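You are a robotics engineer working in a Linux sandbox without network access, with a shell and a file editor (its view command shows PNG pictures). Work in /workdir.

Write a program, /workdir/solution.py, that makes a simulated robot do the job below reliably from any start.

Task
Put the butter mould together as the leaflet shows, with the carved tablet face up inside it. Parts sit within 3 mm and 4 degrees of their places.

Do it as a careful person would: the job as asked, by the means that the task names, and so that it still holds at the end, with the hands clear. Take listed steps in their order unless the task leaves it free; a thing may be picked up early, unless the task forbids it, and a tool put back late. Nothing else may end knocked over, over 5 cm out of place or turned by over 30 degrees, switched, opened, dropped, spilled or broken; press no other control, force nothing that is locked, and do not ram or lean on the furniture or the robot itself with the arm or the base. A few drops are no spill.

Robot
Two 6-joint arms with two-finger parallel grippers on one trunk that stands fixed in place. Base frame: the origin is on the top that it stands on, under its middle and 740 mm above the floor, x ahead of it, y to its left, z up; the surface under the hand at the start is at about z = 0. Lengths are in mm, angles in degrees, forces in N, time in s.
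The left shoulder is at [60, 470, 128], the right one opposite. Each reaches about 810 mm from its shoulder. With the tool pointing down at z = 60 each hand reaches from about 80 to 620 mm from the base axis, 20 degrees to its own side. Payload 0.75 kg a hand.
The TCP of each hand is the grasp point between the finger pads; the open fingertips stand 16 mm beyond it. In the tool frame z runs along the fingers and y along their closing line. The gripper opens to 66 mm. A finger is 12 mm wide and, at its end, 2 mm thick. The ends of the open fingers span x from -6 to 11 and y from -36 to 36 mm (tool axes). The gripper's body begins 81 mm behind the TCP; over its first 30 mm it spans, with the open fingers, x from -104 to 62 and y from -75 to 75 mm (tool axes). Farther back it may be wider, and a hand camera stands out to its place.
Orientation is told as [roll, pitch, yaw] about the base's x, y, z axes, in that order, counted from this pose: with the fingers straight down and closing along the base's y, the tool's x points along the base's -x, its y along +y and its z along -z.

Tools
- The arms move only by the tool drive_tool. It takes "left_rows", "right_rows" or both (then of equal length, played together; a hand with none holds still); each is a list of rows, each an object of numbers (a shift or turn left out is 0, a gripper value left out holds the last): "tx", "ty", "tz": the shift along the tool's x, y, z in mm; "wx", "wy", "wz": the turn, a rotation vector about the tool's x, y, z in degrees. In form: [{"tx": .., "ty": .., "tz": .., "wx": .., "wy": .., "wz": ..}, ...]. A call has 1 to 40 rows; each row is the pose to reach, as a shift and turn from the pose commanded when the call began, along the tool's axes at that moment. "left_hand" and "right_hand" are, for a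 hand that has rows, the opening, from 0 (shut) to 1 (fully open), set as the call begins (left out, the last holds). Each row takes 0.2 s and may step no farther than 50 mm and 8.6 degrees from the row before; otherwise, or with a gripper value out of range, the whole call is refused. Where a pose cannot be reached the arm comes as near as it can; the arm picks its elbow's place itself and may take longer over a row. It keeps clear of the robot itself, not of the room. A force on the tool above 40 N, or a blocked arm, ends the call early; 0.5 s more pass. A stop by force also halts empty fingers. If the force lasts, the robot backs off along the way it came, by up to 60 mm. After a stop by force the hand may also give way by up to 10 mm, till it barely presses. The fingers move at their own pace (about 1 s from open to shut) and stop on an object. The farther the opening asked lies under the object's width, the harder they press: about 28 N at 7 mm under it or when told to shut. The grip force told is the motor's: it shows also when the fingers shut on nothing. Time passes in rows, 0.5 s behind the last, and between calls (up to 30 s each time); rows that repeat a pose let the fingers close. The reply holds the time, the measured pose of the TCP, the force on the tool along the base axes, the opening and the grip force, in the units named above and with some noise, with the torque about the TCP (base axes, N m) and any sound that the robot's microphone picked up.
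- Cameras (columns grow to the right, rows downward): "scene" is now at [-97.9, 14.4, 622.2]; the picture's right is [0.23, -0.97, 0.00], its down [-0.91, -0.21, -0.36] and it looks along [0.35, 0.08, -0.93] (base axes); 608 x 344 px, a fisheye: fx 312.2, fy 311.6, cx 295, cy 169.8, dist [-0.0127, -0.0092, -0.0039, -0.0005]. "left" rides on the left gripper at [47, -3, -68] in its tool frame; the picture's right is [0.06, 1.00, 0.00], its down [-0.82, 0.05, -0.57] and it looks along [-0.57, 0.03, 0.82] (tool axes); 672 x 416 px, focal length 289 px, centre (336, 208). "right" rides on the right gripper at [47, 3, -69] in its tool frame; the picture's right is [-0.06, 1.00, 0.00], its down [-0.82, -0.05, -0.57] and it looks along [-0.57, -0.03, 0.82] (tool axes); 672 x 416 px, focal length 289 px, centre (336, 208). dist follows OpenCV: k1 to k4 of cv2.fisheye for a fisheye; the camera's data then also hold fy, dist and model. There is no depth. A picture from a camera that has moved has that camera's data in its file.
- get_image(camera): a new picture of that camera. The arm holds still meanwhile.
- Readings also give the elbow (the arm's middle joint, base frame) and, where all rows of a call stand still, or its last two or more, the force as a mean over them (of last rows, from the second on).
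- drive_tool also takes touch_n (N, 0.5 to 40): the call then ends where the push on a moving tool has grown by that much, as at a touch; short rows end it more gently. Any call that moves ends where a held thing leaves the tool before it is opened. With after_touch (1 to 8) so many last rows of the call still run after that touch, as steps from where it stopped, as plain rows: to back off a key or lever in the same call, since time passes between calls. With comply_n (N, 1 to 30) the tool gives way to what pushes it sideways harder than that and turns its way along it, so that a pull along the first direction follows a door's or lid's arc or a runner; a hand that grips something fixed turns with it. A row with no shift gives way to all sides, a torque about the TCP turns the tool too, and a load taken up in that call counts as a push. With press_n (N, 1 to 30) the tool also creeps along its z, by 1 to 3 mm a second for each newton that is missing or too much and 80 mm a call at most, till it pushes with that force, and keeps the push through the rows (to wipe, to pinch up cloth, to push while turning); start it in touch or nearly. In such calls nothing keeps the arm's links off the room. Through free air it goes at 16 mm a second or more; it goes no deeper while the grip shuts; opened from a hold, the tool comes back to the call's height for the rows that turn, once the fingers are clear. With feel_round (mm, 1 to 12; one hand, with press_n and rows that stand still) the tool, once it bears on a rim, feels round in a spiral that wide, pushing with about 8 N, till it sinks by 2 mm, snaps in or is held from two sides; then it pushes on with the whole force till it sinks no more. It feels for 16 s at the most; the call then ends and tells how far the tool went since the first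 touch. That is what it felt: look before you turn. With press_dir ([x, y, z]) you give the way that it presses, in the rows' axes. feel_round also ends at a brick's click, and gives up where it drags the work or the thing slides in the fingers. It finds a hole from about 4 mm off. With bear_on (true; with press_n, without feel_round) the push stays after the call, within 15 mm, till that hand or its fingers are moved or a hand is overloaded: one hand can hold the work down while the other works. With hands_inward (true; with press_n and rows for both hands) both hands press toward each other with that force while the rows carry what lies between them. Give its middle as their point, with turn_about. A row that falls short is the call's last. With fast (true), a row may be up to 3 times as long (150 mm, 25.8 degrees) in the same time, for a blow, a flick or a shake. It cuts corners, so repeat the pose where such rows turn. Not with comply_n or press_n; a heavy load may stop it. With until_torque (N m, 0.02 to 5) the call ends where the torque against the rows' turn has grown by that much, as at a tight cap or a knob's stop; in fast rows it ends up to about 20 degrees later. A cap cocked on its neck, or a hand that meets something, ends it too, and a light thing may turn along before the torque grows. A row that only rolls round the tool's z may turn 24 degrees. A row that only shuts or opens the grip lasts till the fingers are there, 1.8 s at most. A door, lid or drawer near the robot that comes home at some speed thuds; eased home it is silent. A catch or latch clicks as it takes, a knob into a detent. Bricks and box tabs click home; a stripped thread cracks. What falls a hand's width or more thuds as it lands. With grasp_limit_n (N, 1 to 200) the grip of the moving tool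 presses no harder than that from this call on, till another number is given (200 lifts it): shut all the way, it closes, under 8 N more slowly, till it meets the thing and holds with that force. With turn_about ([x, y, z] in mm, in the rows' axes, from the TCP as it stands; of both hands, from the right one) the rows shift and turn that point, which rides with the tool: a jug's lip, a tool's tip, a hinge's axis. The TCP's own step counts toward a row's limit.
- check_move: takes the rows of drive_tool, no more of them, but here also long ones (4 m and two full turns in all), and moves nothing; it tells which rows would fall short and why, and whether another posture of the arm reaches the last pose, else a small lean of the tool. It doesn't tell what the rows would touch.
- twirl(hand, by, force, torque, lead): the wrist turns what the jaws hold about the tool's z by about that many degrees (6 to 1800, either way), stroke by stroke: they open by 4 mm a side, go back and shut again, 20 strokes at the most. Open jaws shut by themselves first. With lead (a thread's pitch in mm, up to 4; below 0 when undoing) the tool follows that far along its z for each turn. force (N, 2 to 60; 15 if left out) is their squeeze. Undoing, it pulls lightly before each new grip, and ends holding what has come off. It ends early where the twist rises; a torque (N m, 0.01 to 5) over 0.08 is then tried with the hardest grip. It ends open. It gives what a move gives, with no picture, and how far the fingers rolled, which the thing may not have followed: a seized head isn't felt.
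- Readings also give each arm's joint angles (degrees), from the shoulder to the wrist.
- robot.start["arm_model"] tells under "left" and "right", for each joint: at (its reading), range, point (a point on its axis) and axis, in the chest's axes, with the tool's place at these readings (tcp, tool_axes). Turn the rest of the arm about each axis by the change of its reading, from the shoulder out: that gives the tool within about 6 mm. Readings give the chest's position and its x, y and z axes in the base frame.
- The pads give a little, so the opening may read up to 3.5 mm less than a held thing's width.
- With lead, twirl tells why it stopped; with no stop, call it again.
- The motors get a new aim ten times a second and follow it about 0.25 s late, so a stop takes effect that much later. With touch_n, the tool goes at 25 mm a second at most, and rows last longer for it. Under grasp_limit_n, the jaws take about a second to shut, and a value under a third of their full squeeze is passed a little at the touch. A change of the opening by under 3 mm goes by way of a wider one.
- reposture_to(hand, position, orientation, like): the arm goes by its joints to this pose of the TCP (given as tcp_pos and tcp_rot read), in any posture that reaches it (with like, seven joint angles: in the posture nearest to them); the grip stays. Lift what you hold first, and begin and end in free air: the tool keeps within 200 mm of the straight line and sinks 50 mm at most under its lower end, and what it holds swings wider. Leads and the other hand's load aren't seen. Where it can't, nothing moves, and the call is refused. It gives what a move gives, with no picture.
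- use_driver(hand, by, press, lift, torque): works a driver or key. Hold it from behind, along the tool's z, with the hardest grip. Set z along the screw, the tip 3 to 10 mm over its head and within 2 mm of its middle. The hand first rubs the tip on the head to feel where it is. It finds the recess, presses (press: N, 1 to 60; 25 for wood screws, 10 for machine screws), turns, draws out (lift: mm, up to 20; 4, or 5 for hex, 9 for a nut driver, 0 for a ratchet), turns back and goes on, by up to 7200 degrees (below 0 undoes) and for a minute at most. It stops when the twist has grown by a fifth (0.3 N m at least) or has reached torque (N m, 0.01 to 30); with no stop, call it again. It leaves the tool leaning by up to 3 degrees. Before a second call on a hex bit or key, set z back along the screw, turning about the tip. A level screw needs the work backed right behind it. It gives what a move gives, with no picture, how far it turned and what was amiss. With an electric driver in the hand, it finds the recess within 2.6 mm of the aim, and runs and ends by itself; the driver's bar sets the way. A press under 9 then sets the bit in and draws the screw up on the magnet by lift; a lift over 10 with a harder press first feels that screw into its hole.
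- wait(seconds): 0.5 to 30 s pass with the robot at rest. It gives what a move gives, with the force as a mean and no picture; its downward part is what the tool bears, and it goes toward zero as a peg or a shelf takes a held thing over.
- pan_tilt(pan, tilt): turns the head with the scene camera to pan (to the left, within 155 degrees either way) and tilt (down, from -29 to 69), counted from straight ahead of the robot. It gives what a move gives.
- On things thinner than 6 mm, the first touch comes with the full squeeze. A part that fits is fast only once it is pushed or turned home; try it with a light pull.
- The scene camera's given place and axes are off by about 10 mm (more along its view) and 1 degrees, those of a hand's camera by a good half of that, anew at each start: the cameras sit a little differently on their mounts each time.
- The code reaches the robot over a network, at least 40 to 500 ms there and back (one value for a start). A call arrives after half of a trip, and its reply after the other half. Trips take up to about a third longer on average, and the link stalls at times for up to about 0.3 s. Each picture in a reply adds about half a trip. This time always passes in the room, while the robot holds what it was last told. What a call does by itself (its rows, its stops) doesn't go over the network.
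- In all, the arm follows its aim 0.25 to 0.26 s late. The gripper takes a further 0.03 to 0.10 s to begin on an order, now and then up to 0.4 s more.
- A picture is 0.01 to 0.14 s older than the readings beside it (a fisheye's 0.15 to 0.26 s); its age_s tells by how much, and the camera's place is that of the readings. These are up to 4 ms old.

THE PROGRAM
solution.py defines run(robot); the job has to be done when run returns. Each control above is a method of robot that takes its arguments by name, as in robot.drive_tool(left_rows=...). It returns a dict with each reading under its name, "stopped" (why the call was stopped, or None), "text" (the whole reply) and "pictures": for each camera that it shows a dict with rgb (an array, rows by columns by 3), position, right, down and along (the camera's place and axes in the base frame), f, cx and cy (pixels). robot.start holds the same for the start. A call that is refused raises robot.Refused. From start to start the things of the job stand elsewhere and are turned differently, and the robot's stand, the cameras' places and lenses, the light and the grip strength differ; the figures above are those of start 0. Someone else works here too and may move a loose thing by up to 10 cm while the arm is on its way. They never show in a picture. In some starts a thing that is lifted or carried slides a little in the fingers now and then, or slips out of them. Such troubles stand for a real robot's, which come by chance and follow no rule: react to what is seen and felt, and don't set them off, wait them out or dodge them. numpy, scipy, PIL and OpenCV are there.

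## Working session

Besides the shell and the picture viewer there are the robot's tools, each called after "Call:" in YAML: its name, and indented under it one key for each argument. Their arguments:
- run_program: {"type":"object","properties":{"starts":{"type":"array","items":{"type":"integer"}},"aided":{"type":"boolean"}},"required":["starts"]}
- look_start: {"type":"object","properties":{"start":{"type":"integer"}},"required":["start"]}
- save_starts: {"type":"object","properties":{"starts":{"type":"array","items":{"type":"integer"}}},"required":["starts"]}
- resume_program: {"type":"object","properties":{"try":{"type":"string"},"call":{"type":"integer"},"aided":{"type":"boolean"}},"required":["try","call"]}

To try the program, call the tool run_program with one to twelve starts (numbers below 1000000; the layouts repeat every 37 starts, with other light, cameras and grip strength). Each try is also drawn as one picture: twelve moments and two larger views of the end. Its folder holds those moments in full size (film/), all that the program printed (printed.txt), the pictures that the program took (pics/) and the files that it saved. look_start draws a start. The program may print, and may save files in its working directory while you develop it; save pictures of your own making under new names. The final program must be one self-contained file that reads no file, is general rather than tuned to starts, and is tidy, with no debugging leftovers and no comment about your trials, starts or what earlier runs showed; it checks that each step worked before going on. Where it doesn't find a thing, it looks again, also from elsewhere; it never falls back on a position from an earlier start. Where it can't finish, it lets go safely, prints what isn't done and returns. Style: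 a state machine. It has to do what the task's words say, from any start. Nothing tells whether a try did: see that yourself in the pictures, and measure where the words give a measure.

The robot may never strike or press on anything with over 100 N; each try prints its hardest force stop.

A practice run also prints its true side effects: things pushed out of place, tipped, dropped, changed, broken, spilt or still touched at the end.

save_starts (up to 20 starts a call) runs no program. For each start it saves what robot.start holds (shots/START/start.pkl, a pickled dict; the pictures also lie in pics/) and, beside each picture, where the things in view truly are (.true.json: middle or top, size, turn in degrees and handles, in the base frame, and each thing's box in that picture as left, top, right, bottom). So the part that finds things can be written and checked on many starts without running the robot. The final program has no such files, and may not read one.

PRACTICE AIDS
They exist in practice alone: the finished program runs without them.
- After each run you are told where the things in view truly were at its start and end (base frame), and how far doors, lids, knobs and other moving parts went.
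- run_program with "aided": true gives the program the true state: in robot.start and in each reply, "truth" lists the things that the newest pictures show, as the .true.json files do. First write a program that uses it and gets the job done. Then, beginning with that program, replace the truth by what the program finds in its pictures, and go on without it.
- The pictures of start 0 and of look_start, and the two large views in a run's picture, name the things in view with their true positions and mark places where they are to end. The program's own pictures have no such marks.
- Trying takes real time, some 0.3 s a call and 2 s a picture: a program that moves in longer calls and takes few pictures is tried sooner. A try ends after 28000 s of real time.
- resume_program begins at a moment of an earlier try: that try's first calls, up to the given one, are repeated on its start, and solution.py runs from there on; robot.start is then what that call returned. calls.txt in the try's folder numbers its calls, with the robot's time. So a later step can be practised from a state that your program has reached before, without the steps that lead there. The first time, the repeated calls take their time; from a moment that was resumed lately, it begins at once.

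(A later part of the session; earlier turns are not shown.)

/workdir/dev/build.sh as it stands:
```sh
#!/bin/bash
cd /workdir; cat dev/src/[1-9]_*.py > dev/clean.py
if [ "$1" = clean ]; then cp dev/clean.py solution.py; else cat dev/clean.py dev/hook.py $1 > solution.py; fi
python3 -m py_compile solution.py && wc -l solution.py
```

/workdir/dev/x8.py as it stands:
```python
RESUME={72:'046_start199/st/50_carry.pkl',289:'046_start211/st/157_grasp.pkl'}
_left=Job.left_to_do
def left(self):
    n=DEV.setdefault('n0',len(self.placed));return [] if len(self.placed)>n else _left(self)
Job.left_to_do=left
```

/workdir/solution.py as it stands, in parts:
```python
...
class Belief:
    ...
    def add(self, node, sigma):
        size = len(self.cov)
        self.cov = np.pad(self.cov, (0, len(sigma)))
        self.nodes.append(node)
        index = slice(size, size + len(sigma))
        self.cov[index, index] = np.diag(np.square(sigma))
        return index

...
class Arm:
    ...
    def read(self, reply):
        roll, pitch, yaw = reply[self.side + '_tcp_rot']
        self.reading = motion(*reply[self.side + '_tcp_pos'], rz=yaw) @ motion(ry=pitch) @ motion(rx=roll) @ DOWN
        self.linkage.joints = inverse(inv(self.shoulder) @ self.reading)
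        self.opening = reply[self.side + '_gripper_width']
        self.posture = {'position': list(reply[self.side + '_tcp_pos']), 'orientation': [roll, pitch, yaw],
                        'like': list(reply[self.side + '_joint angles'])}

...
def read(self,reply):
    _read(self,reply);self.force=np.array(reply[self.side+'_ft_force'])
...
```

```bash
cd /workdir; dev/build.sh dev/x8.py
```

```text
2549 solution.py
```

Call:
resume_program:
  try: "046_start199"
  call: 50
  aided: true

```text
start 199: the program ran to its end; ended at 169 s after 60 calls; force stops 0; side effects: none; picture: runs/047_start199/film.png
truly, at the start (base frame, mm): butter mould base middle [375.0, 175.0, 14.0], turned -117.0 degrees; carved tablet middle [163.0, 136.0, 9.0], turned -33.0 degrees; grooved side middle [258.0, 460.0, 38.0], turned -86.0 degrees; end board middle [432.0, 478.0, 34.0], turned -96.0 degrees; wooden clamp middle [239.0, -150.0, 23.0], turned -36.0 degrees; grooved side middle [314.0, 464.0, 38.0], turned -86.0 degrees; end board middle [421.0, 383.0, 34.0], turned -96.0 degrees; wooden clamp middle [213.0, -33.0, 23.0], turned -141.0 degrees; butter rammer middle [355.0, -54.0, 32.0], turned 75.0 degrees; side holder middle [286.0, 462.0, 8.0], turned -86.0 degrees; end holder middle [427.0, 431.0, 8.0], turned -96.0 degrees; leaflet middle [613.0, 225.0, 133.0], turned -88.0 degrees
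truly, at the end (base frame, mm): butter mould base middle [355.0, 92.0, 14.0], turned 180.0 degrees; carved tablet middle [355.0, 92.0, 30.0], turned 0.0 degrees; grooved side middle [258.0, 460.0, 38.0], turned -86.0 degrees; end board middle [432.0, 478.0, 34.0], turned -96.0 degrees; wooden clamp middle [239.0, -150.0, 23.0], turned -36.0 degrees; grooved side middle [314.0, 464.0, 38.0], turned -86.0 degrees; end board middle [421.0, 383.0, 34.0], turned -96.0 degrees; wooden clamp middle [213.0, -33.0, 23.0], turned -141.0 degrees; butter rammer middle [355.0, -54.0, 32.0], turned 75.0 degrees; side holder middle [286.0, 462.0, 8.0], turned -86.0 degrees; end holder middle [427.0, 431.0, 8.0], turned -96.0 degrees
75s CARRY tablet the tablet slipped from the fingers
Held up in state CARRY: the tablet slipped from the fingers.
The butter mould is together.
checks 0 cpu 6 real 213
```

```bash
cd /workdir; cat dev/lg.sh; cut -c1-220 runs/047_start199/dev.txt | head -60
```

```text
#!/bin/bash
# lg.sh RUN START FROM TO [p: with pictures] [n: with moves]
awk -v a=${3:-0} -v b=${4:-99999} '{t=substr($0,2,5)+0; if($0!~/^\[/ || (t>=a&&t<=b)) print}' /workdir/runs/$1_start$2/dev.txt | { [[ $5 == *n* ]] && cat || grep -v "^\[ *[0-9]*\]     n"; } | { [[ $5 == *p* ]] && cat || grep -v "  pic \|  HEAD "; } | sed 's/  */ /g' | cut -c1-${W:-230}
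[    0] CARRY call 50 left tablet w 49.0
[   74] STOPPED stopped in row 10 (left hand): the held thing left the tool; the commanded pose is now the measured one
[   75] RECOVER call 52 left tablet w 0.0 Trouble('the tablet slipped from the fingers')
[   75] RETREAT call 52 left tablet w 0.0
[   80] SURVEY call 55
[   84]   HEAD 1 call 57 (0.1s) base:373/1.00 sh:188/0.78 eh:114/0.91 ramm:108/0.81 clam:99/0.82 clam:99/0.97 side:114/0.84 side:112/0.74 end:41/0.80 end:39/0.76
[   84] SEARCH call 57
[   89]   pic 2 call 60 (0.1s) base:544/0.97 eh:77/0.93 ramm:140/0.92
[   91]   pic 3 call 62 (0.0s) base:528/0.97 sh:27/0.95 eh:62/0.92 ramm:137/0.87 clam:14/0.89
[   93]   pic 4 call 64 (0.0s) base:526/0.99 eh:27/0.74 ramm:142/0.88
[   93]   LOCATE 42631 (array([182., 124.,  12.]), array([0., 0., 1.])) 0.7s
[   97]   pic 5 call 67 (0.1s) base:427/0.91 sh:131/0.96 eh:56/0.94 ramm:123/0.83 clam:109/0.86 clam:63/0.97 side:14/0.78
[  100]   pic 6 call 69 (0.1s) base:377/0.90 sh:101/0.95 eh:20/0.74 ramm:117/0.85 clam:96/0.90 clam:96/0.93
[  102]   pic 7 call 71 (0.0s) base:377/0.90 sh:43/0.89 eh:17/0.81 ramm:122/0.86 clam:104/0.89 clam:100/0.91
[  102]   LOCATE 27685 (array([179., 124.,  12.]), array([-0.  ,  0.01,  1.  ])) 0.8s
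[  102]   PLACE tablet True merits [0.99 0.99] centre [179. 124.   9.] up [0. 0. 1.] (0, 0) true ([180.0, 129.0, 9.0], 0)
[  102]   pic 8 call 72 (0.1s) base:376/0.90 sh:41/0.92 eh:17/0.86 ramm:122/0.88 *tabl:116/0.98 clam:104/0.88 clam:96/0.90 [-0.3  0.  -0.2 -0.  -0.1 -1.2]
[  107] CHOOSE call 73
[  107]   plan left tablet cost 0.7 grasp [  9.  -0.  24.   0.  -0. 180.] at [180. 124.   0.] seat [  0.   0.  21.   0.   0. 180.]
[  107] INSPECT call 73 left tablet w 66.0
[  111]   pic 9 call 75 (0.1s) base:431/0.87 ramm:138/0.89 *tabl:135/0.99 clam:114/0.87 clam:44/0.92 [-0.6  0.2  0.1  0.1  0.1 -0. ]
[  111]   PLACE tablet True merits [0.99 0.99] centre [180. 123.   9.] up [0. 0. 1.] (0, 0) true ([180.0, 129.0, 9.0], 0)
[  111]   pic 10 call 76 (0.0s) base:431/0.87 ramm:138/0.89 *tabl:135/0.99 clam:114/0.82 clam:44/0.93 [-0.2  0.1  0.2  0.   0.1 -0. ]
[  113]   pic 11 call 78 (0.0s) base:435/0.88 ramm:138/0.88 *tabl:140/0.98 clam:106/0.88 clam:40/0.96 [ 0.2  0.4  0.   0.1  0.  -0. ]
[  113]   plan left tablet cost 0.7 grasp [  9.  -0.  24.   0.  -0. 180.] at [180. 123.   0.] seat [  0.   0.  21.   0.   0. 180.]
[  113] GRASP call 78 left tablet w 66.0
[  118]   pic 12 call 81 (0.1s) base:310/0.89 ramm:27/1.00 *tabl:273/0.94 clam:37/0.68 [-0.2  0.1  0.  -0.2  0.1 -0. ]
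[  125]   TAKE left tablet miss [-0.6 -0.7 -0.2 -0.1 -0.2  0.3] w 48.8 F [-1.  1.  6.]
[  126] CARRY call 85 left tablet w 48.8
[  129]   pic 13 call 87 (0.1s) *tabl:255/0.95 *base:168/0.95 ramm:162/0.89 [-0.1 -0.   0.2 -0.   0.   0.4] [-0.2  0.2 -0.1  0.1  0.  -0. ]
[  129]   in hand [ 0.5 -0.  -0.   0.   0.1 -0.4] errors [ 0.8  0.2  0.2 -2.6  0.4 -4.4]
[  129] AIM call 87 left tablet w 48.8
[  133]     n15 PNone miss [-2.6  3.3 11.1  5.5  2.3 -0. ] F [ 2. -5. -1.] dq [ 0.18 -0.39  0.07 -0.15 -0.16  0.21] w 48.8
[  133]   pic 14 call 89 (0.1s) *tabl:255/0.99 *base:324/0.97 ramm:184/0.88 [-0.   0.   0.   0.  -0.1  0. ] [0.2 0.3 0.1 0.  0.1 0. ]
[  134]     n2 PNone miss [-1.6  2.4 16.3  5.2  1.9 -0.1] F [-1. -1. -3.] dq [-0.03 -0.19  0.23  0.05 -0.6  -0.06] w 48.8
[  138]     n14 PNone miss [-4.4  2.3 13.8  6.   2.6  0.1] F [ 0. -2. -2.] dq [-0.09  0.13 -0.3  -0.08  0.26  0.06] w 48.8
[  138]   pic 15 call 92 (0.1s) *tabl:254/0.99 *base:311/0.96 ramm:197/0.73 [-0. -0. -0.  0. -0.  0.] [-0.1 -0.  -0.   0.   0.   0. ]
[  139]     n2 PNone miss [-4.6  1.9 19.7  5.5  2.1 -0. ] F [-0.  1. -3.] dq [-0.07 -0.42  0.75  0.07 -1.03 -0.21] w 48.8
[  142]     n14 PNone miss [-4.5  3.3 14.1  6.1  2.5 -0.3] F [ 1. -1.  0.] dq [-0.1  -0.04  0.07  0.1  -0.01 -0.44] w 48.8
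[  142]   pic 16 call 95 (0.1s) *tabl:254/0.98 *base:297/0.96 ramm:197/0.75 [-0. -0. -0.  0. -0.  0.] [-0.1  0.   0.1  0.   0.  -0. ]
[  142]   AIMED tablet (1, -1) [-4.   3.  14.3] tilt 7 err [-0.2 -0.6 -0.3]
[  142] ENTER call 95 left tablet w 48.8
[  144]     n5 PNone miss [-4.7  2.7 11.7  6.   2.6  0.3] F [ 2. -1.  2.] dq [-0.08  0.26  0.1  -0.1  -0.28  0.31] w 48.8
[  154]     n44 P2.2 miss [ 0.6 -1.3  0.3 -0.1  0.4  0.2] F [-4.  6.  4.] dq [ 0.12 -0.35 -0.59 -0.39  1.07  0.52] w 48.8
[  155]   pic 17 call 100 (0.1s) *tabl:254/0.99 *base:339/0.99 ramm:123/0.89 [ 0.  -0.   0.  -0.1 -0.3 -0.1] [-1.8  1.6 -0.1  0.  -0.  -0.1]
[  155]    touch [-1.2  0.3  0.4 -0.2  0.   0.3] [0.5 0.4 0.5 0.3] true [0.  0.  0.3] tilt 0 err [-1.2  0.3  0.1]
[  155] SEAT call 100 left tablet w 48.8
[  158]     n7 P3.5 miss [-1.3  0.5  0.4  0.3  0.4  0.1] F [1. 0. 7.] dq [-0.03  0.11 -0.22 -0.14  0.59  0.11] w 48.8
[  158]   pic 18 call 103 (0.1s) *tabl:254/0.99 *base:338/1.00 ramm:124/0.84 [ 0.1 -0.  -0.  -0.1 -0.4  0. ] [-0.1 -0.1  0.  -0.  -0.1  0.1]
[  158]    touch [-1.3  0.4  0.3  0.3  0.   0. ] [0.2 0.4 0.2 0.3] true [0.  0.  0.3] tilt 0 err [-1.3  0.4 -0. ]
[  158]   RESULT tablet RELEASE looks 2 true [0.  0.  0.3] tilt 0 err [-1.3  0.4 -0. ] [-1.3  0.4  0.3  0.3  0.   0. ] hand [ 0.3 -0.  -0.2 -0.1  1.  -0.3]
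[  158] RELEASE call 103 left tablet w 48.8
[  163] CHECK call 106 left tablet w 65.7
[  165]   pic 19 call 108 (0.1s) *base:420/1.00 eh:43/0.85 ramm:144/0.90 *tabl:141/0.99 [-0.3  0.5  0.9 -0.1  0.2  0. ] [ 0.4 -0.3  0.1 -0.1  0.1  0. ]
[  165]   SEATED tablet [-0.5  0.5  0.9  0.   0.2  0. ] true [0.  0.  0.3] tilt 0 err [-0.5  0.5  0.6] others []
[  165] SURVEY call 108
[  169]   HEAD 20 call 110 (0.1s) base:318/0.99 sh:188/0.78 eh:114/0.91 ramm:121/0.84 tabl:82/0.88 clam:99/0.81 clam:99/0.97 side:115/0.82 side:113/0.75 end:41/0.78 end:39/0.76
[  169] CHOOSE call 110
[  169]   plan left tablet cost 0.7 grasp [  9.  -0.  24.   0.  -0. 180.] at [356.  86.  20.] seat [  0.   0.  21.   0.   0. 180.]
[  169] FINISH call 110
```

Call:
resume_program:
  try: "046_start211"
  call: 157
  aided: true

```text
start 211: the program ran to its end; ended at 425 s after 66 calls; force stops 0; side effects: none; picture: runs/048_start211/film.png
truly, at the start (base frame, mm): butter mould base middle [156.0, -1.0, 14.0], turned 78.0 degrees; carved tablet middle [291.0, -188.0, 9.0], turned 23.0 degrees; grooved side middle [165.0, 289.0, 38.0], turned -91.0 degrees; end board middle [294.0, 386.0, 34.0], turned -92.0 degrees; wooden clamp middle [421.0, -264.0, 23.0], turned 25.0 degrees; grooved side middle [221.0, 288.0, 38.0], turned -91.0 degrees; end board middle [290.0, 290.0, 34.0], turned -92.0 degrees; wooden clamp middle [291.0, -368.0, 23.0], turned -30.0 degrees; butter rammer middle [377.0, -12.0, 32.0], turned 145.0 degrees; end holder middle [292.0, 338.0, 8.0], turned -92.0 degrees; side holder middle [193.0, 289.0, 8.0], turned -91.0 degrees; leaflet middle [620.0, 6.0, 133.0], turned -97.0 degrees
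truly, at the end (base frame, mm): butter mould base middle [156.0, -3.0, 14.0], turned 78.0 degrees; carved tablet middle [156.0, -3.0, 30.0], turned 78.0 degrees; grooved side middle [124.0, 4.0, 51.0], turned -102.0 degrees; end board middle [168.0, 49.0, 55.0], turned 168.0 degrees; wooden clamp middle [421.0, -264.0, 23.0], turned 25.0 degrees; grooved side middle [188.0, -10.0, 51.0], turned 78.0 degrees; end board middle [290.0, 290.0, 34.0], turned -92.0 degrees; wooden clamp middle [291.0, -368.0, 23.0], turned -30.0 degrees; butter rammer middle [377.0, -12.0, 32.0], turned 145.0 degrees; end holder middle [292.0, 338.0, 8.0], turned -92.0 degrees; side holder middle [195.0, 289.0, 8.0], turned -91.0 degrees
The butter mould is together.
checks 0 cpu 5 real 554
```

```bash
cd /workdir; W=200 dev/lg.sh 048 211 0 9999 | head -40
```

```text
[ 0] GRASP call 157 left side w 65.9
[ 304] TAKE left side miss [ 1.1 -1.6 -1.3 0.4 0.8 -0.1] w 13.4 F [ 0. -2. 7.]
[ 311] CARRY call 167 left side w 13.4
[ 320] in hand [-1.5 -0. -0.5 -0.8 -0.3 0.1] errors [ 0.2 -0. 0.4 1.3 1.7 -1.9]
[ 320] AIM call 170 left side w 13.4
[ 329] AIMED side (1, 1) [-3.3 0.6 27. ] tilt 6 err [ 0.6 -0.3 0.3]
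[ 329] ENTER call 175 left side w 13.4
[ 343] touch [-0.3 -0.7 -0.4 -0.5 0.1 0.1] [-0.2 -0.4 -0.4 -0.6] true [-0.2 0.2 0. ] tilt 0 err [-0.1 -0.7 -0.4]
[ 343] SEAT call 180 left side w 13.4
[ 346] touch [-0.3 -0.7 -0.3 0.7 -0.2 -0.1] [-0.8 -0.6 -0.1 0.1] true [ 0. -0.7 0. ] tilt 1 err [-0.4 -0.4 -0.4]
[ 346] RESULT side RELEASE looks 2 true [ 0. -0.7 0. ] tilt 1 err [-0.4 -0.4 -0.4] [-0.3 -0.7 -0.3 0.7 -0.2 -0.1] hand [-1.3 -0. -1.5 0.1 0.6 -0.1]
[ 346] RELEASE call 183 left side w 13.4
[ 353] CHECK call 186 left side w 40.4
[ 354] SEATED side [ 0.3 -0.4 0.7 -0.1 -0.3 -0.1] true [ 0. -0.7 0. ] tilt 0 err [0.1 0.4 0.7] others [1.1 0.8]
[ 354] SURVEY call 188
[ 359] CHOOSE call 190
[ 359] plan left end cost 0.5 grasp [ 5. -0. 44. 13. -0. 180.] at [286. 390. 5.] seat [ 54. 0. 27. 0. 0. -90.]
[ 359] INSPECT call 190 left end w 65.9
[ 364] plan left end cost 0.5 grasp [ 5. -0. 44. 13. -0. 180.] at [286. 390. 6.] seat [ 54. 0. 27. 0. 0. -90.]
[ 364] GRASP call 192 left end w 65.9
[ 375] TAKE left end miss [-0.7 1.1 -0.5 -0.3 0.2 -0.2] w 9.1 F [-0. 0. 4.]
[ 377] CARRY call 199 left end w 9.1
[ 382] in hand [-0. -0.1 -0.1 -0.2 0.5 -0.6] errors [ 0.2 -0.1 0.2 1.3 1.7 -1.9]
[ 382] AIM call 201 left end w 9.1
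[ 386] AIMED end (1, -1) [ 1.3 -2.6 66. ] tilt 12 err [-0.2 -0. -0.6]
[ 386] ENTER call 203 left end w 9.1
[ 400] touch [-0.1 0.4 29.8 0.4 0.3 0.3] [30. 30. 29.6 29.7] true [-0.3 0.1 30. ] tilt 1 err [ 0.6 0. -0.2]
[ 400] SEAT call 208 left end w 9.1
[ 410] touch [ 0.2 -0.2 0.4 -0.2 1.1 -0.3] [ 1. 1. -0.1 -0.2] true [ 0.9 -0.6 0. ] tilt 0 err [0. 0.3 0.4]
[ 410] RESULT end RELEASE looks 2 true [ 0.9 -0.6 0. ] tilt 0 err [0. 0.3 0.4] [ 0.2 -0.2 0.4 -0.2 1.1 -0.3] hand [ 0.8 -0.1 -1.1 -0. -1. -0.8]
[ 410] RELEASE call 215 left end w 9.1
[ 415] CHECK call 218 left end w 36.0
[ 417] SEATED end [-0.1 -1.3 0.7 -0.6 0. 0.2] true [ 0.9 -0.6 0. ] tilt 0 err [-1.1 -0.3 0.7] others [1.1 1.1 0.9]
[ 417] SURVEY call 220
[ 425] CHOOSE call 223
[ 425] plan left end cost 0.5 grasp [ 5. -0. 44. 13. -0. 180.] at [162. 53. 27.] seat [ 54. 0. 27. 0. 0. -90.]
[ 425] FINISH call 223
```

```bash
cd /workdir; cat dev/src/1_geometry.py dev/src/2_belief.py
```

```text
"""Put the butter mould together as its leaflet shows.

The head camera finds the parts. The hand cameras then fit edge models of the parts, and one
Kalman filter keeps the poses of all things together with the errors of arms and cameras.
A state machine takes the parts in the leaflet's order and checks each step in a picture.
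Lengths are in mm, angles in degrees, poses are 4 x 4 matrices.
"""
import itertools
from collections import Counter, namedtuple
from contextlib import suppress
from enum import Enum, auto

import cv2
import numpy as np
from scipy.spatial.transform import Rotation

inv = np.linalg.inv
norm = np.linalg.norm


# ---------------------------------------------------------------- poses

def motion(x=0., y=0., z=0., rx=0., ry=0., rz=0.):
    """The pose with this shift and this rotation vector."""
    pose = np.eye(4)
    pose[:3, :3] = cv2.Rodrigues(np.radians([float(rx), ry, rz]))[0]
    pose[:3, 3] = x, y, z
    return pose


def six(pose):
    """Shift and rotation vector of a pose."""
    return np.r_[pose[:3, 3], np.degrees(cv2.Rodrigues(pose[:3, :3].copy())[0].ravel())]


def apply(pose, points):
    return np.asarray(points, float) @ pose[:3, :3].T + pose[:3, 3]


def adjoint(pose):
    """Maps a small motion in the frame of a pose to the same motion in its parent's frame."""
    turn, place = pose[:3, :3], pose[:3, 3]
    out = np.zeros((6, 6))
    out[:3, :3] = out[3:, 3:] = turn
    out[:3, 3:] = np.radians(np.cross(place, turn.T).T)
    return out


def wrap(angle):
    return (angle + 180) % 360 - 180


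def heading(vector):
    return np.degrees(np.arctan2(vector[1], vector[0]))


def planar(x, y, yaw):
    return motion(x, y, rz=yaw)


def raised(pose, height):
    return motion(z=height) @ pose


def ramp(value, low, high):
    return np.clip((value - low) / (high - low), 0, 1)


DOWN = np.diag([-1., 1., -1., 1.])
HALF_TURN = np.diag([-1., -1., 1., 1.])


# ---------------------------------------------------------------- shapes

ROUNDING = .9
GRAZING = .2


def block(length, width, bottom, top, x=0., y=0.):
    return [[x - length / 2, y - width / 2, bottom], [x + length / 2, y + width / 2, top]]


class Shape:
    """Blocks with cuts, as solid boxes and as points along the outward edges.

    Covers are boxes that hide and obstruct things but show no straight edge themselves.
    """

    def __init__(self, blocks, cuts=(), covers=(), dark=False, glossy=False):
        self.dark, self.glossy = dark, glossy
        self.blocks = np.array(blocks, float)
        self.hulls = np.array(list(blocks) + list(covers), float)
        self.bounds = np.array([self.hulls[:, 0].min(0), self.hulls[:, 1].max(0)])
        boxes = np.array(list(blocks) + list(cuts), float)
        grid = [np.unique(boxes[:, :, axis]) for axis in range(3)]
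        cells = np.stack(np.meshgrid(*[(g[1:] + g[:-1]) / 2 for g in grid], indexing='ij'), -1)
        inside = ((cells[..., None, :] > boxes[:, 0]) & (cells[..., None, :] < boxes[:, 1])).all(-1)
        filled = inside[..., :len(blocks)].any(-1) & ~inside[..., len(blocks):].any(-1)
        self.boxes = np.array(self._merge(filled, grid) + list(covers), float)
        self.points, self.directions, self.outward, self.edge = self._edges(filled, grid)
        self.rank = np.arange(len(self.points)) * 0.618034 % 1

    @staticmethod
    def _merge(filled, grid):
        left, boxes = filled.copy(), []
        for first in np.argwhere(filled):
            if not left[tuple(first)]:
                continue
            last = first + 1
            for axis, step in enumerate(np.eye(3, dtype=int)):
                while last[axis] < filled.shape[axis] and filled[tuple(map(slice, first, last + step))].all():
                    last = last + step
            left[tuple(map(slice, first, last))] = False
            boxes.append([[g[i] for g, i in zip(grid, corner)] for corner in (first, last)])
        return boxes

    @staticmethod
    def _edges(filled, grid):
        """Points a mm apart, each with its edge's direction, outward diagonal and number."""
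        rows, number = [], 0
        for a, b, c in ((0, 1, 2), (1, 0, 2), (2, 0, 1)):
            cell = np.moveaxis(np.pad(filled, 1), (a, b, c), (2, 0, 1))[..., 1:-1].astype(int)
            sharp = cell[:-1, :-1] + cell[1:, :-1] + cell[:-1, 1:] + cell[1:, 1:] == 1
            for j, k, i in np.argwhere(sharp):
                number += i == 0 or not sharp[j, k, i - 1]
                low, high = grid[a][i:i + 2]
                count = max(1, round(high - low))
                row = np.zeros((count, 10))
                row[:, a] = low + (np.arange(count) + .5) * (high - low) / count
                row[:, [b, c, 3 + a, 9]] = grid[b][j], grid[c][k], 1, number
                row[:, [6 + b, 6 + c]] = 1 - 2 * np.argwhere(cell[j:j + 2, k:k + 2, i])[0]
                rows.append(row)
        points, directions, outward, edge = np.split(np.concatenate(rows), (3, 6, 9), 1)
        return points, directions, outward, edge.ravel().astype(int)

    def resting(self, lie):
        """Its pose from the middle of its footprint if it lies like this."""
        turn = motion(0, 0, 0, *lie)
        low, high = np.sort(apply(turn, self.bounds), 0)
        return motion(*-(low + high * [1, 1, 0]) / [2, 2, 1]) @ turn

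    def seen_from(self, eye, chosen):
        """The chosen edge points, drawn in where the eye sees a rounded edge as an outline."""
        across = np.cross(self.points[chosen] - eye, self.directions[chosen])
        across /= norm(across, axis=1, keepdims=True) + 1e-9
        reach = (across * self.outward[chosen]).sum(1, keepdims=True)
        return self.points[chosen] - ROUNDING * across * (reach - np.clip(reach, -1, 1))

    def mirrors(self, eye, chosen):
        """For the chosen edge points, the way onto a face seen so flat that it mirrors the table; else zero."""
        view = eye - self.points[chosen]
        slant = self.outward[chosen] * view / norm(view, axis=1, keepdims=True)
        flat = (slant > 0) & (slant < GRAZING) & self.glossy
        return -self.outward[chosen] * ~flat * flat[:, :2].any(1, keepdims=True)

    def first_hit(self, origin, targets):
        """For rays from the origin: the first hit as a share of the way to each target."""
        way = targets - origin
        scale = 1 / np.where(abs(way) < 1e-9, 1e-9, way)

        def entry(boxes, rays):
            a, b = (boxes[:, 0] + .05 - origin) * rays[:, None], (boxes[:, 1] - .05 - origin) * rays[:, None]
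            near, far = np.minimum(a, b).max(-1), np.maximum(a, b).min(-1)
            return np.where((near < far) & (far > 0), near, np.inf).min(1)

        hits = entry(self.bounds[None], scale)
        close = np.isfinite(hits)
        hits[close] = entry(self.boxes, scale[close])
        return hits


BOTH = (-1, 1)
SLOT_Y, SLOT_FLOOR, BASE_TOP = 33, 19, 27
GROOVE_X, NOTCH_X, NOTCH_DEPTH, SIDE_HEIGHT = 54, 74, 12, 64
LEG_HEIGHT, FOOT_HEIGHT, PLUG_HEIGHT = 18.3, 6.3, 18
SHAPES = {
    'base': Shape([block(216, 124, 0, BASE_TOP)],
                  [block(185, 15, SLOT_FLOOR, BASE_TOP, y=s * SLOT_Y) for s in BOTH]
                  + [block(71, 31, BASE_TOP - FOOT_HEIGHT, BASE_TOP)], dark=True),
    'tablet': Shape([block(96, 50, FOOT_HEIGHT, 18)], covers=[block(70, 30, 0, FOOT_HEIGHT)]),
    'side': Shape([block(184, 14, 0, SIDE_HEIGHT)],
                  [block(15, 14, SIDE_HEIGHT - NOTCH_DEPTH, SIDE_HEIGHT, x=s * NOTCH_X) for s in BOTH]
                  + [block(11, 5, 0, SIDE_HEIGHT, x=s * GROOVE_X, y=4.5) for s in BOTH]),
    'end': Shape([block(61, 10, 0, 56)]),
    'clamp': Shape([block(105, 14, 0, 45.5)], [block(83, 14, 0, LEG_HEIGHT)], dark=True, glossy=True),
    'rammer': Shape([block(112, 68, PLUG_HEIGHT, 25), block(96, 50, 0, PLUG_HEIGHT)], covers=[block(28, 28, 25, 64)]),
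    'side holder': Shape([block(210, 100, 0, 16)], [block(187, 17, 6, 16, y=s * 28) for s in BOTH]),
    'end holder': Shape([block(190, 46, 0, 16)], [block(63, 13, 6, 16, x=s * 48) for s in BOTH]),
}
RACKS = {'side holder': ('side', [motion(y=s * 28, z=6) for s in BOTH]),
         'end holder': ('end', [motion(x=s * 48, z=6) for s in BOTH])}
BOARDS = ('side', 'end', 'clamp')
# How a thing may rest, as its turn about x and y.
UPRIGHT, UPSIDE_DOWN, ON_END, FLAT = (0, 0), (180, 0), ((0, 90), (0, -90)), ((90, 0), (-90, 0))
# Where the parts sit in the base.
RIM = SLOT_FLOOR + SIDE_HEIGHT
SEATS = {
    'tablet': [motion(z=BASE_TOP - FOOT_HEIGHT)],
    'side': [motion(y=-SLOT_Y, z=SLOT_FLOOR), motion(y=SLOT_Y, z=SLOT_FLOOR) @ HALF_TURN],
    'end': [motion(x=s * GROOVE_X, z=BASE_TOP, rz=90) for s in BOTH],
    'clamp': [motion(x=s * NOTCH_X, z=RIM - NOTCH_DEPTH - LEG_HEIGHT, rz=90) for s in BOTH],
    'rammer': [motion(z=RIM - PLUG_HEIGHT)],
}


def corners_of(box):
    return np.array(list(itertools.product(*np.transpose(box))))


def placed_boxes(pose, boxes):
    """Centres, axes and half sizes of boxes that ride on a pose."""
    boxes = np.asarray(boxes, float)
    return apply(pose, boxes.mean(1)), np.tile(pose[:3, :3], (len(boxes), 1, 1)), (boxes[:, 1] - boxes[:, 0]) / 2


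def join_boxes(sets):
    return tuple(np.concatenate(column) for column in zip(*sets))


def gaps(poses, boxes, obstacles):
    """For each pose, a lower bound on the distance between the boxes on it and the obstacles."""
    poses, boxes = np.asarray(poses), np.asarray(boxes, float)
    centres, axes, halves = obstacles
    turn, half = poses[:, :3, :3], (boxes[:, 1] - boxes[:, 0]) / 2
    between = (boxes.mean(1) @ turn.transpose(0, 2, 1) + poses[:, None, :3, 3])[:, :, None] - centres
    spread = abs(np.einsum('pia,oib->poab', turn, axes))
    own = abs(np.einsum('pnoi,pia->pnoa', between, turn)) - half[:, None] \
        - np.einsum('poab,ob->poa', spread, halves)[:, None]
    other = abs(np.einsum('pnoi,oib->pnob', between, axes)) - halves - np.einsum('poab,na->pnob', spread, half)
    return np.maximum(own.max(-1), other.max(-1)).min((1, 2))


# ---------------------------------------------------------------- kinematics

UPPER_ARM, FOREARM, HAND = np.array([59.55, 0, 300]), 300., 199.75
LINKS = ((np.zeros(3), 2), (np.zeros(3), 1), (UPPER_ARM, 1), (np.array([0, 0, FOREARM]), 2),
         (np.zeros(3), 1), (np.zeros(3), 2))
JOINT_RANGE = np.array([[-150, -85, 28, -95, -95, -168], [150, 68, 163, 95, 122, 168]])


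def forward(joints):
    """The tool's pose from the shoulder, and its motion for a degree of each joint."""
    pose, twists = np.eye(4), np.zeros((6, 6))
    for i, (offset, axis) in enumerate(LINKS):
        pose = pose @ motion(*offset, *np.eye(3)[axis] * joints[i])
        (x, y, z), (a, b, c) = pose[:3, 3] * np.pi / 180, pose[:3, axis]
        twists[:, i] = y * c - z * b, z * a - x * c, x * b - y * a, a, b, c
    return pose @ motion(z=HAND), twists


def inverse(pose):
    """The joint angles, elbow up, for a tool pose from the shoulder; stretched if out of reach."""
    wrist = pose[:3, 3] - HAND * pose[:3, 2]
    upper = norm(UPPER_ARM)
    bend = np.arccos(np.clip((wrist @ wrist - upper ** 2 - FOREARM ** 2) / (2 * upper * FOREARM), -1, 1))
    lean = np.arctan2(norm(wrist[:2]), wrist[2]) - np.arctan2(FOREARM * np.sin(bend), upper + FOREARM * np.cos(bend))
    crank = np.arctan2(UPPER_ARM[0], UPPER_ARM[2])
    rest = (motion(rz=heading(wrist)) @ motion(ry=np.degrees(lean + bend)))[:3, :3].T @ pose[:3, :3]
    return np.degrees([np.arctan2(wrist[1], wrist[0]), lean - crank, bend + crank,
                       np.arctan2(rest[1, 2], rest[0, 2]), np.arccos(np.clip(rest[2, 2], -1, 1)),
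                       np.arctan2(rest[2, 1], -rest[2, 0])])


# ---------------------------------------------------------------- what is believed

ON_TABLE = (60, 60, .2, .1, .1, 10)


class Belief:
    """The joint covariance of all small errors; the nodes hold the estimates themselves."""

    def __init__(self):
        self.cov = np.zeros((0, 0))
        self.nodes = []

    def add(self, node, sigma):
        size = len(self.cov)
        self.cov = np.pad(self.cov, (0, len(sigma)))
        self.nodes.append(node)
        index = slice(size, size + len(sigma))
        self.cov[index, index] = np.diag(np.square(sigma))
        return index

    def nudge(self, change):
        for node in self.nodes:
            node.nudge(change[node.index])

    def snapshot(self):
        return [node.value for node in self.nodes], self.cov.copy()

    def restore(self, snapshot):
        self.cov = snapshot[1].copy()
        for node, value in zip(self.nodes, snapshot[0]):
            node.value = value


class Offsets:
    """Unknown numbers, such as the errors of an arm's joint readings."""

    def __init__(self, belief, sigma):
        self.value = np.zeros(len(sigma))
        self.index = belief.add(self, sigma)

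    def nudge(self, change):
        self.value = self.value + change


class Frame:
    """An uncertain pose that rides on its parent frame, or on the table if it has none."""

    def __init__(self, belief, parent, value, sigma):
        self.belief, self.parent, self.value = belief, parent, value
        self.index = belief.add(self, sigma)

    def pose(self):
        return self.value if self.parent is None else self.parent.pose() @ self.value

    def twists(self):
        """How the frame moves with each error of the belief."""
        out = np.zeros((6, len(self.belief.cov))) if self.parent is None else self.parent.twists()
        out[:, self.index] += adjoint(self.pose())
        return out

    def nudge(self, change):
        self.value = self.value @ motion(*change)

    def loosen(self, sigma, pivot=np.eye(4)):
        """Add doubt, given along and about the axes of a pivot in the frame."""
        spread = adjoint(pivot) * sigma
        self.belief.cov[self.index, self.index] += spread @ spread.T

    def fade(self, keep, sigma):
        """Forget all but a share of what is known about a passing error."""
        self.belief.cov[self.index] *= keep
        self.belief.cov[:, self.index] *= keep
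        self.value = motion(*six(self.value) * keep)
        self.loosen(np.multiply(sigma, np.sqrt(1 - keep ** 2)))

    def attach(self, parent, value, sigma, pivot=np.eye(4)):
        self.belief.cov[self.index] = self.belief.cov[:, self.index] = 0
        self.parent, self.value = parent, value
        self.loosen(sigma, pivot)

    def rides_on(self, other):
        return self is other or isinstance(self.parent, Frame) and self.parent.rides_on(other)


class Body(Frame):
    """A thing on the table."""

    def __init__(self, belief, kind, parent, value, sigma):
        super().__init__(belief, parent, value, sigma)
        self.kind, self.shape = kind, SHAPES[kind]
        self.lie, self.grooves = UPRIGHT, 0.

    def fallen(self):
        return self.lie != UPRIGHT

    def stands(self):
        """Whether it stands square in a seat or on the table itself."""
        return self.parent is not None or self.value[2, 2] > .998 and self.value[2, 3] < 3

    def rest(self):
< truncated lines 364-406 >
...lf.errors.value)[0]

    def twists(self):
        out = self.root.twists()
        out[:, self.errors.index] += adjoint(self.root.pose()) @ forward(self.joints + self.errors.value)[1]
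        return out


class Camera(Frame):
    """A pinhole or fisheye camera with an uncertain mount and focal length."""

    def __init__(self, belief, parent, value, sigma, picture):
        super().__init__(belief, parent, value, sigma)
        self.zoom = Offsets(belief, (1.,))
        self.focal = np.array([picture['f'], picture.get('fy', picture['f'])])
        self.centre = np.array([picture['cx'], picture['cy']])
        self.fisheye = picture['dist'] if picture.get('model') == 'fisheye' else None

    def scale(self):
        return self.focal * (1 + self.zoom.value / 100)

    def pixels(self, points):
        """Pixels of points in the camera's own frame."""
        if self.fisheye is None:
            plane = points[..., :2] / np.maximum(points[..., 2:], 1)
        else:
            radius = norm(points[..., :2], axis=-1, keepdims=True) + 1e-9
            angle = np.arctan2(radius, points[..., 2:])
            plane = points[..., :2] / radius * angle * np.polyval(np.r_[self.fisheye[::-1], 1], angle ** 2)
        return plane * self.scale() + self.centre

    def project(self, points):
        return self.pixels(apply(inv(self.pose()), points))

    def tie(self, frame, sigma):
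        """Note that the frame was found in this camera's picture, and so shares its errors."""
        points = frame.pose()[:3, 3] + [(x, y, 0) for x in (-40, 40) for y in (-40, 40)] * 2
        slopes = edge_samples(self, None, points, np.repeat(np.eye(3)[:2], 4, 0), INNER).slope
        rows = slopes[:, :6] @ (frame.twists() - self.twists())
        rows[:, self.zoom.index] += slopes[:, 6:]
        spread = self.belief.cov @ rows.T
        self.belief.cov = self.belief.cov - spread @ inv(rows @ spread + sigma ** 2 * np.eye(8)) @ spread.T


def camera_pose(picture):
    pose = np.eye(4)
    u, _, v = np.linalg.svd(np.c_[picture['right'], picture['down'], picture['along']])
    pose[:3, :3], pose[:3, 3] = u @ v, picture['position']
    return pose


# ---------------------------------------------------------------- fitting edges in a picture

INNER, OUTLINE, FINGER = range(3)
Samples = namedtuple('Samples', 'owner pixel normal slope kind weight')
Sight = namedtuple('Sight', 'count share')


def sample(image, pixels):
    return cv2.remap(image, (pixels - .5).astype(np.float32), None, cv2.INTER_LINEAR,
                     borderMode=cv2.BORDER_REPLICATE)


class Picture:
    """Gradients and colour cues of a camera picture; the mask marks what the fingers hide."""

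    def __init__(self, rgb, mask=None):
        self.rgb = cv2.GaussianBlur(rgb.astype(np.float32), (0, 0), .7)
        self.mask = np.zeros(rgb.shape[:2], bool) if mask is None else mask
        self.dx, self.dy = cv2.Sobel(self.rgb, -1, 1, 0, scale=1 / 8), cv2.Sobel(self.rgb, -1, 0, 1, scale=1 / 8)
        red, green, _ = cv2.split(self.rgb)
        self.light = self.rgb.mean(2)
        self.warmth = (red - green) / (red + green + 10)

    def shows(self, pixels):
        height, width = self.mask.shape
        u, v = np.moveaxis(pixels, -1, 0)
        inside = (u > 2) & (u < width - 2) & (v > 2) & (v < height - 2)
        return inside & ~self.mask[np.clip(v, 0, height - 1).astype(int), np.clip(u, 0, width - 1).astype(int)]

    def edges(self, samples, reach, keep=8):
        """Offsets and strengths of the likeliest edges along each sample's normal."""
        step = .5 if reach < 10 else 1.
        side = int(2 / step)
        along = np.arange(-np.ceil(reach / step) - side, np.ceil(reach / step) + side + 1) * step
        normal = samples.normal[:, None].astype(np.float32)
        tangent = normal[..., ::-1] * np.float32([-1, 1])
        line = samples.pixel[:, None] + along[:, None] * normal
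        dx, dy = (sum(sample(d, line + o * tangent) for o in (-1.3, 0, 1.3)) / 3 for d in (self.dx, self.dy))
        across = norm(dx * normal[..., :1] + dy * normal[..., 1:], axis=-1)
        astray = norm(dx * tangent[..., :1] + dy * tangent[..., 1:], axis=-1)[:, side:-side]
        light, warmth = sample(self.light, line), sample(self.warmth, line)
        before, here, after = (across[:, side + o:across.shape[1] - side + o] for o in (-1, 0, 1))
        strength = ramp((here - .7 * astray) / np.sqrt(light[:, side:-side] + 6), .2, 1.6)
        inner, outer = np.s_[:, :-2 * side], np.s_[:, 2 * side:]
        cue = np.choose(samples.kind[:, None], [
            ramp(np.minimum(warmth[inner], warmth[outer]), -.1, .02),
            ramp(warmth[inner] - warmth[outer], -.02, .15),
            ramp(light[outer] / (light[inner] + 5), 1.2, 2) * ramp(light[outer], 45, 95)])
        strength *= (.08 + .92 * cue) * ((here > before) & (here >= after)) * self.shows(line[:, side:-side])
        bend = np.minimum(before - 2 * here + after, -1e-6)
        offset = along[side:-side] + step / 2 * np.clip((before - after) / bend, -1, 1)
        best = np.argsort(-strength, axis=1)[:, :keep]
        return np.take_along_axis(offset, best, 1), np.take_along_axis(strength, best, 1)


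def first_hits(bodies, origin, targets):
    hits = np.full(len(targets), np.inf)
    for body in bodies:
        back = inv(body.pose())
        hits = np.minimum(hits, body.shape.first_hit(apply(back, origin), apply(back, targets)))
    return hits


def edge_samples(camera, owner, points, directions, kind):
    """Pixels and normals of edge points, and how far a motion of their owner shifts them."""
    pixel = camera.project(points)
    shifts = np.stack([(camera.project(points + .01 * axis) - pixel) / .01 for axis in np.eye(3)], -1)
    tangent = np.einsum('nij,nj->ni', shifts, directions)
    normal = tangent[:, ::-1] * [1, -1] / (norm(tangent, axis=1, keepdims=True) + 1e-9)
    pull = np.einsum('ni,nij->nj', normal, shifts)
    zoom = ((pixel - camera.centre) * normal).sum(1) / 100
    slope = np.c_[pull, np.radians(np.cross(points, pull)), zoom]
    return Samples(owner, pixel, normal, slope, np.full(len(points), kind), np.ones(len(points)))


def body_samples(camera, picture, bodies, wanted, spacing):
    """The edge points of the wanted bodies that the picture should show."""
    eye, found = camera.pose(), []
    for owner, body in enumerate(wanted):
        pose, shape = body.pose(), body.shape
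        local = apply(inv(eye) @ pose, shape.points)
        pixel = camera.pixels(local)
        pace = norm(camera.pixels(apply(inv(eye) @ pose, shape.points + shape.directions)) - pixel, axis=1)
        keep = (local[:, 2] > 20) & picture.shows(pixel) & (shape.rank * spacing < pace)
        keep &= pace > .25 * camera.focal[0] / norm(local, axis=1)
        viewpoint = (inv(pose) @ eye)[:3, 3]
        found.append((np.full(keep.sum(), owner), apply(pose, shape.points[keep]),
                      apply(pose, shape.seen_from(viewpoint, keep)), shape.directions[keep] @ pose[:3, :3].T,
                      shape.edge[keep] + 1000 * owner, shape.mirrors(viewpoint, keep) @ pose[:3, :3].T))
    owner, sharp, points, directions, edge, mirror = map(np.concatenate, zip(*found))
    seen = first_hits(bodies, eye[:3, 3], sharp) > 1 - .5 / norm(sharp - eye[:3, 3], axis=1)
    samples = edge_samples(camera, owner[seen], points[seen], directions[seen], INNER)
    aside = 2.5 * samples.slope[:, :3] / (samples.slope[:, :3] ** 2).sum(1, keepdims=True)
    ahead, behind = (np.isinf(first_hits(bodies, eye[:3, 3], sharp[seen] + s * aside)) for s in (1, -1))
    colder = np.where(ahead | behind, np.where(ahead, 1, -1), np.sign((samples.slope[:, :3] * mirror[seen]).sum(1)))
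    sign = np.where(colder < 0, -1, 1)[:, None]
    _, line, lengths = np.unique(edge[seen], return_inverse=True, return_counts=True)
    return samples._replace(normal=samples.normal * sign, slope=samples.slope * sign,
                            kind=np.where(colder, OUTLINE, INNER), weight=2 / (1 + lengths[line] / 10))


def agreement(misses, strength, width):
    return strength * np.exp(-.5 * (misses / width) ** 2)


def likely_starts(gain, start, offset, strength, worth, doubt, blur, random):
    """Guesses at the whitened errors, spread over the directions that move the edges most."""
    few = random.permutation(len(gain))[:350]
    gain, offset = gain[few], offset[few] - (gain[few] @ start)[:, None]
    span = int(abs(offset).max()) + 8
    misses = offset[:, None] - np.arange(-span, span + 1)[:, None]
    table = np.log(.15 + agreement(misses, strength[few, None], blur).max(-1))
    table *= worth[few, None] / worth[few].mean()
    axes = np.linalg.svd(gain, full_matrices=False)[2][:7]
    seeds = np.zeros((1, len(start)))
    for spread, keep in ((1.25, 40), (.3, 20), (.15, 10)):
        guesses = np.repeat(seeds, 2400 // len(seeds), 0)
        guesses = guesses + random.normal(0, spread * doubt, (len(guesses), len(axes))) @ axes
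        cells = np.clip(np.rint(guesses @ gain.T) + span, 0, 2 * span).astype(int)
        score = table[np.arange(len(few)), cells].sum(1) - ((guesses + start) ** 2).sum(1)
        order, seeds = np.argsort(-score)[:400], []
        while len(order) and len(seeds) < keep:
            seeds.append(guesses[order[0]])
            order = order[np.std((guesses[order] - seeds[-1]) @ gain[:60].T, axis=1) > blur * .6]
        seeds = np.array(seeds)
    return np.r_[start[None], start + seeds]


def best_alignment(gain, guesses, offset, strength, worth, widths):
    """Refine the guesses side by side; gives the best one with each sample's weight and vote."""
    for width in widths:
        votes = agreement(offset - (guesses @ gain.T)[..., None], strength, width)
        weights = votes / (votes.sum(-1, keepdims=True) + .3) * .4 * worth[:, None] / width ** 2
        information = (gain.T * weights.sum(-1)[:, None]) @ gain + np.eye(gain.shape[1])
        guesses = np.linalg.solve(information, ((weights * offset).sum(-1) @ gain)[..., None])[..., 0]
    votes = agreement(offset - (guesses @ gain.T)[..., None], strength, widths[-1]).max(-1)
    best = np.argmax(.4 * np.log(.15 + votes) @ worth - .5 * (guesses ** 2).sum(1))
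    return guesses[best], weights[best].sum(-1), votes[best]


def fit(camera, picture, frames, collect):
    """Move the estimates until the frames' edges, as collected, lie on the picture's; tells how well they do."""
    belief, random = camera.belief, np.random.default_rng(0)
    change, solution = np.zeros(len(belief.cov)), np.zeros(6 * len(frames) + 1)
    model_error = np.diag(np.square([.12, .12, .12, .08, .08, .08] * len(frames) + [.01]))
    for turn in range(7):
        samples = collect()
        if len(samples.owner) < 12:
            return {frame: Sight(0, 0.) for frame in frames}
        links, slopes = np.zeros((len(solution), len(change))), np.zeros((len(samples.owner), len(solution)))
        links[-1, camera.zoom.index], slopes[:, -1] = 1, samples.slope[:, 6]
        for i, frame in enumerate(frames):
            own, pose = samples.owner == i, frame.pose()
            links[6 * i:6 * i + 6] = adjoint(inv(pose)) @ (frame.twists() - camera.twists())
            slopes[own, 6 * i:6 * i + 6] = samples.slope[own, :6] @ adjoint(pose)
        root = np.linalg.cholesky(links @ belief.cov @ links.T + model_error)
        gain, doubt = slopes @ root, .3 ** turn
        wide = np.percentile(norm(gain, axis=1), 80) * doubt
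        offset, strength = picture.edges(samples, np.clip(3.2 * wide + 1, 3, 90))
        offset = offset + (slopes @ links @ change)[:, None]
        guesses, blur = solution[None], max(1.3, wide / 5)
        if wide > 1.5:
            guesses = likely_starts(gain, solution, offset, strength, samples.weight, doubt, blur, random)
        widths = np.geomspace(blur * 1.3, .7, 8)
        solution, weights, votes = best_alignment(gain, guesses, offset, strength, samples.weight, widths)
        carry = belief.cov @ links.T @ inv(root).T
        step = carry @ solution - change
        belief.nudge(step)
        change += step
        if wide < 1.5 and np.percentile(abs(slopes @ links @ step), 90) < .5:
            break
    learnt = np.eye(len(solution)) - inv((gain.T * weights) @ gain + np.eye(len(solution)))
    counts = np.bincount(samples.owner, minlength=len(frames))
    found, whole = (np.bincount(samples.owner, samples.weight * hit, len(frames)) for hit in (votes > .12, 1))
    belief.cov = belief.cov - carry @ learnt @ carry.T
    return dict(zip(frames, map(Sight, counts, found / np.maximum(whole, 1))))


def match(camera, picture, bodies, group, needed=(), spacing=3.5, least=.3):
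    """Learn from a picture by fitting those of a group that show in it; tells how well each was seen."""
    belief, sights = camera.belief, dict.fromkeys(group, Sight(0, 0.))
    before = belief.snapshot()
    counts = np.bincount(body_samples(camera, picture, bodies, group, spacing).owner, minlength=len(group))
    wanted = [body for body, count in zip(group, counts) if count >= 12 or body in needed]
    while wanted:
        sights.update(fit(camera, picture, wanted, lambda: body_samples(camera, picture, bodies, wanted, spacing)))
        kept = [body for body in wanted if sights[body].share >= least]
        if kept == wanted:
            break
        belief.restore(before)
        wanted = kept
    return sights


def pooled(sights, thing):
    """How well a thing was seen, together with all that it carries."""
    own = [sight for body, sight in sights.items() if body.rides_on(thing)]
    count = sum(sight.count for sight in own)
    return Sight(count, sum(sight.count * sight.share for sight in own) / max(count, 1))


def observe(camera, picture, bodies, needed):
    """Match the bodies. Where a needed one or a part in it fits badly, try if a shift explains the picture better."""
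    belief, sights = camera.belief, {}

    def try_shift(thing, group, start, good, gain, least):
        first, kept = pooled(sights, thing), belief.snapshot()
        if first.share < good:
            belief.restore(start)
            thing.jog()
            trial = match(camera, picture, bodies, group, [thing])
            second = pooled(trial, thing)
            if second.share > max(first.share + gain, least) and second.count > .6 * first.count:
                sights.update(trial)
            else:
                belief.restore(kept)

    for in_hand in (True, False):
        group = [body for body in bodies if body.rides_on(camera.parent) == in_hand]
        if group:
            before = belief.snapshot()
            sights.update(match(camera, picture, bodies, group, needed))
            for thing in [thing for thing in needed if thing in group]:
                try_shift(thing, group, before, *(.93, .06, .5) if in_hand else (.8, .1, .78))
    for body in bodies:
        if body.parent in needed and sights[body].count > 60:
            try_shift(body, [body], belief.snapshot(), .7, .2, .8)
    return sights
```

```bash
cd /workdir; dev/build.sh clean; cp -r dev/src dev/src_049; cp solution.py dev/solution_049.py
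awk 'length>120{print FILENAME": "FNR}' solution.py
grep -nE "open\(|pickle|truth|import os|imread|imwrite|np\.load|exec\(" solution.py
python3 - <<'E'
import ast,re,collections
src=open('solution.py').read();t=ast.parse(src)
names=set()
for n in ast.walk(t):
    if isinstance(n,(ast.FunctionDef,ast.ClassDef)):names.add(n.name)
for n in t.body:
    if isinstance(n,ast.Assign):
        for x in ast.walk(n.targets[0]):
            if isinstance(x,ast.Name):names.add(x.id)
w=collections.Counter(re.findall(r'\w+',src))
print('once only:',[n for n in names if w[n]<2 and w[n.upper()]<2])
E
grep -n "print(" solution.py; grep -n "#" solution.py | grep -v -- "----"
```

```text
2413 solution.py
once only: []
366:    def footprint(self):
1654:    obstacles, pose, foot, ways = scene.obstacles(without=part), part.pose(), part.footprint(), []
1672:    pose, foot, found = part.pose(), part.footprint(), []
1821:        print('Held up in state %s: %s.' % (state.name, self.reason))
1872:            print('Not in place: %s (%s).' % (', '.join(self.left_to_do()), self.reason))
1874:            print('The butter mould is together.')
2061:            pose = part.footprint() @ motion(rz=turn) @ part.rest() @ grasp @ motion(x=shift)
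193:# How a thing may rest, as its turn about x and y.
195:# Where the parts sit in the base.
850:        # While something is lost, another thing may have been taken for it.
853:        # What shows nowhere may be under a stray that hasn't been found yet.
1409:# How a part is held: its width and the opening round it, the height of its top, how deep the
1410:# fingertips go, the turns and shifts that are allowed, and a point that the camera should see.
1421:# A fallen board is held round one of several points (turn, x, z); one that lies flat, by two of its edges.
1432:# How a part enters its seat. It leans on one corner of its underside, which comes down well inside
1433:# the opening and then slides to one wall and to the other. Given are the heights over the seat at
1434:# which the part first meets anything and at which it meets the rim, and that corner. The approach
1435:# and then the sweep, which is made under a light push, go through points of the form (x, y, height,
1436:# roll, pitch), with x and y counted toward the walls. A part that sticks is wiggled along x and y,
1437:# and it is pushed home a little outward from the mould's middle.
1455:# The cost of setting a part down on the way, so that the other arm can take it on.
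1779:# Places to look at a part from: the turn round it, and the shift and height from its grasp.
1782:# How often the hand cameras look for a lost thing, and where if nothing else hints at a place.
1785:# Where a half hidden board may lie from the pose that its surface suggests.
1928:            # A like part that has come to lean in its rack mustn't be taken for the lost one.
2152:        # An end is all but square: only where it stands free is it plain which way round it is.
2160:        # A board that leans in a slot jams there, and would lift its rack.
2353:            # Nothing sinks below its seat, so the fit is wrong; the highest corner is all that counts.
```

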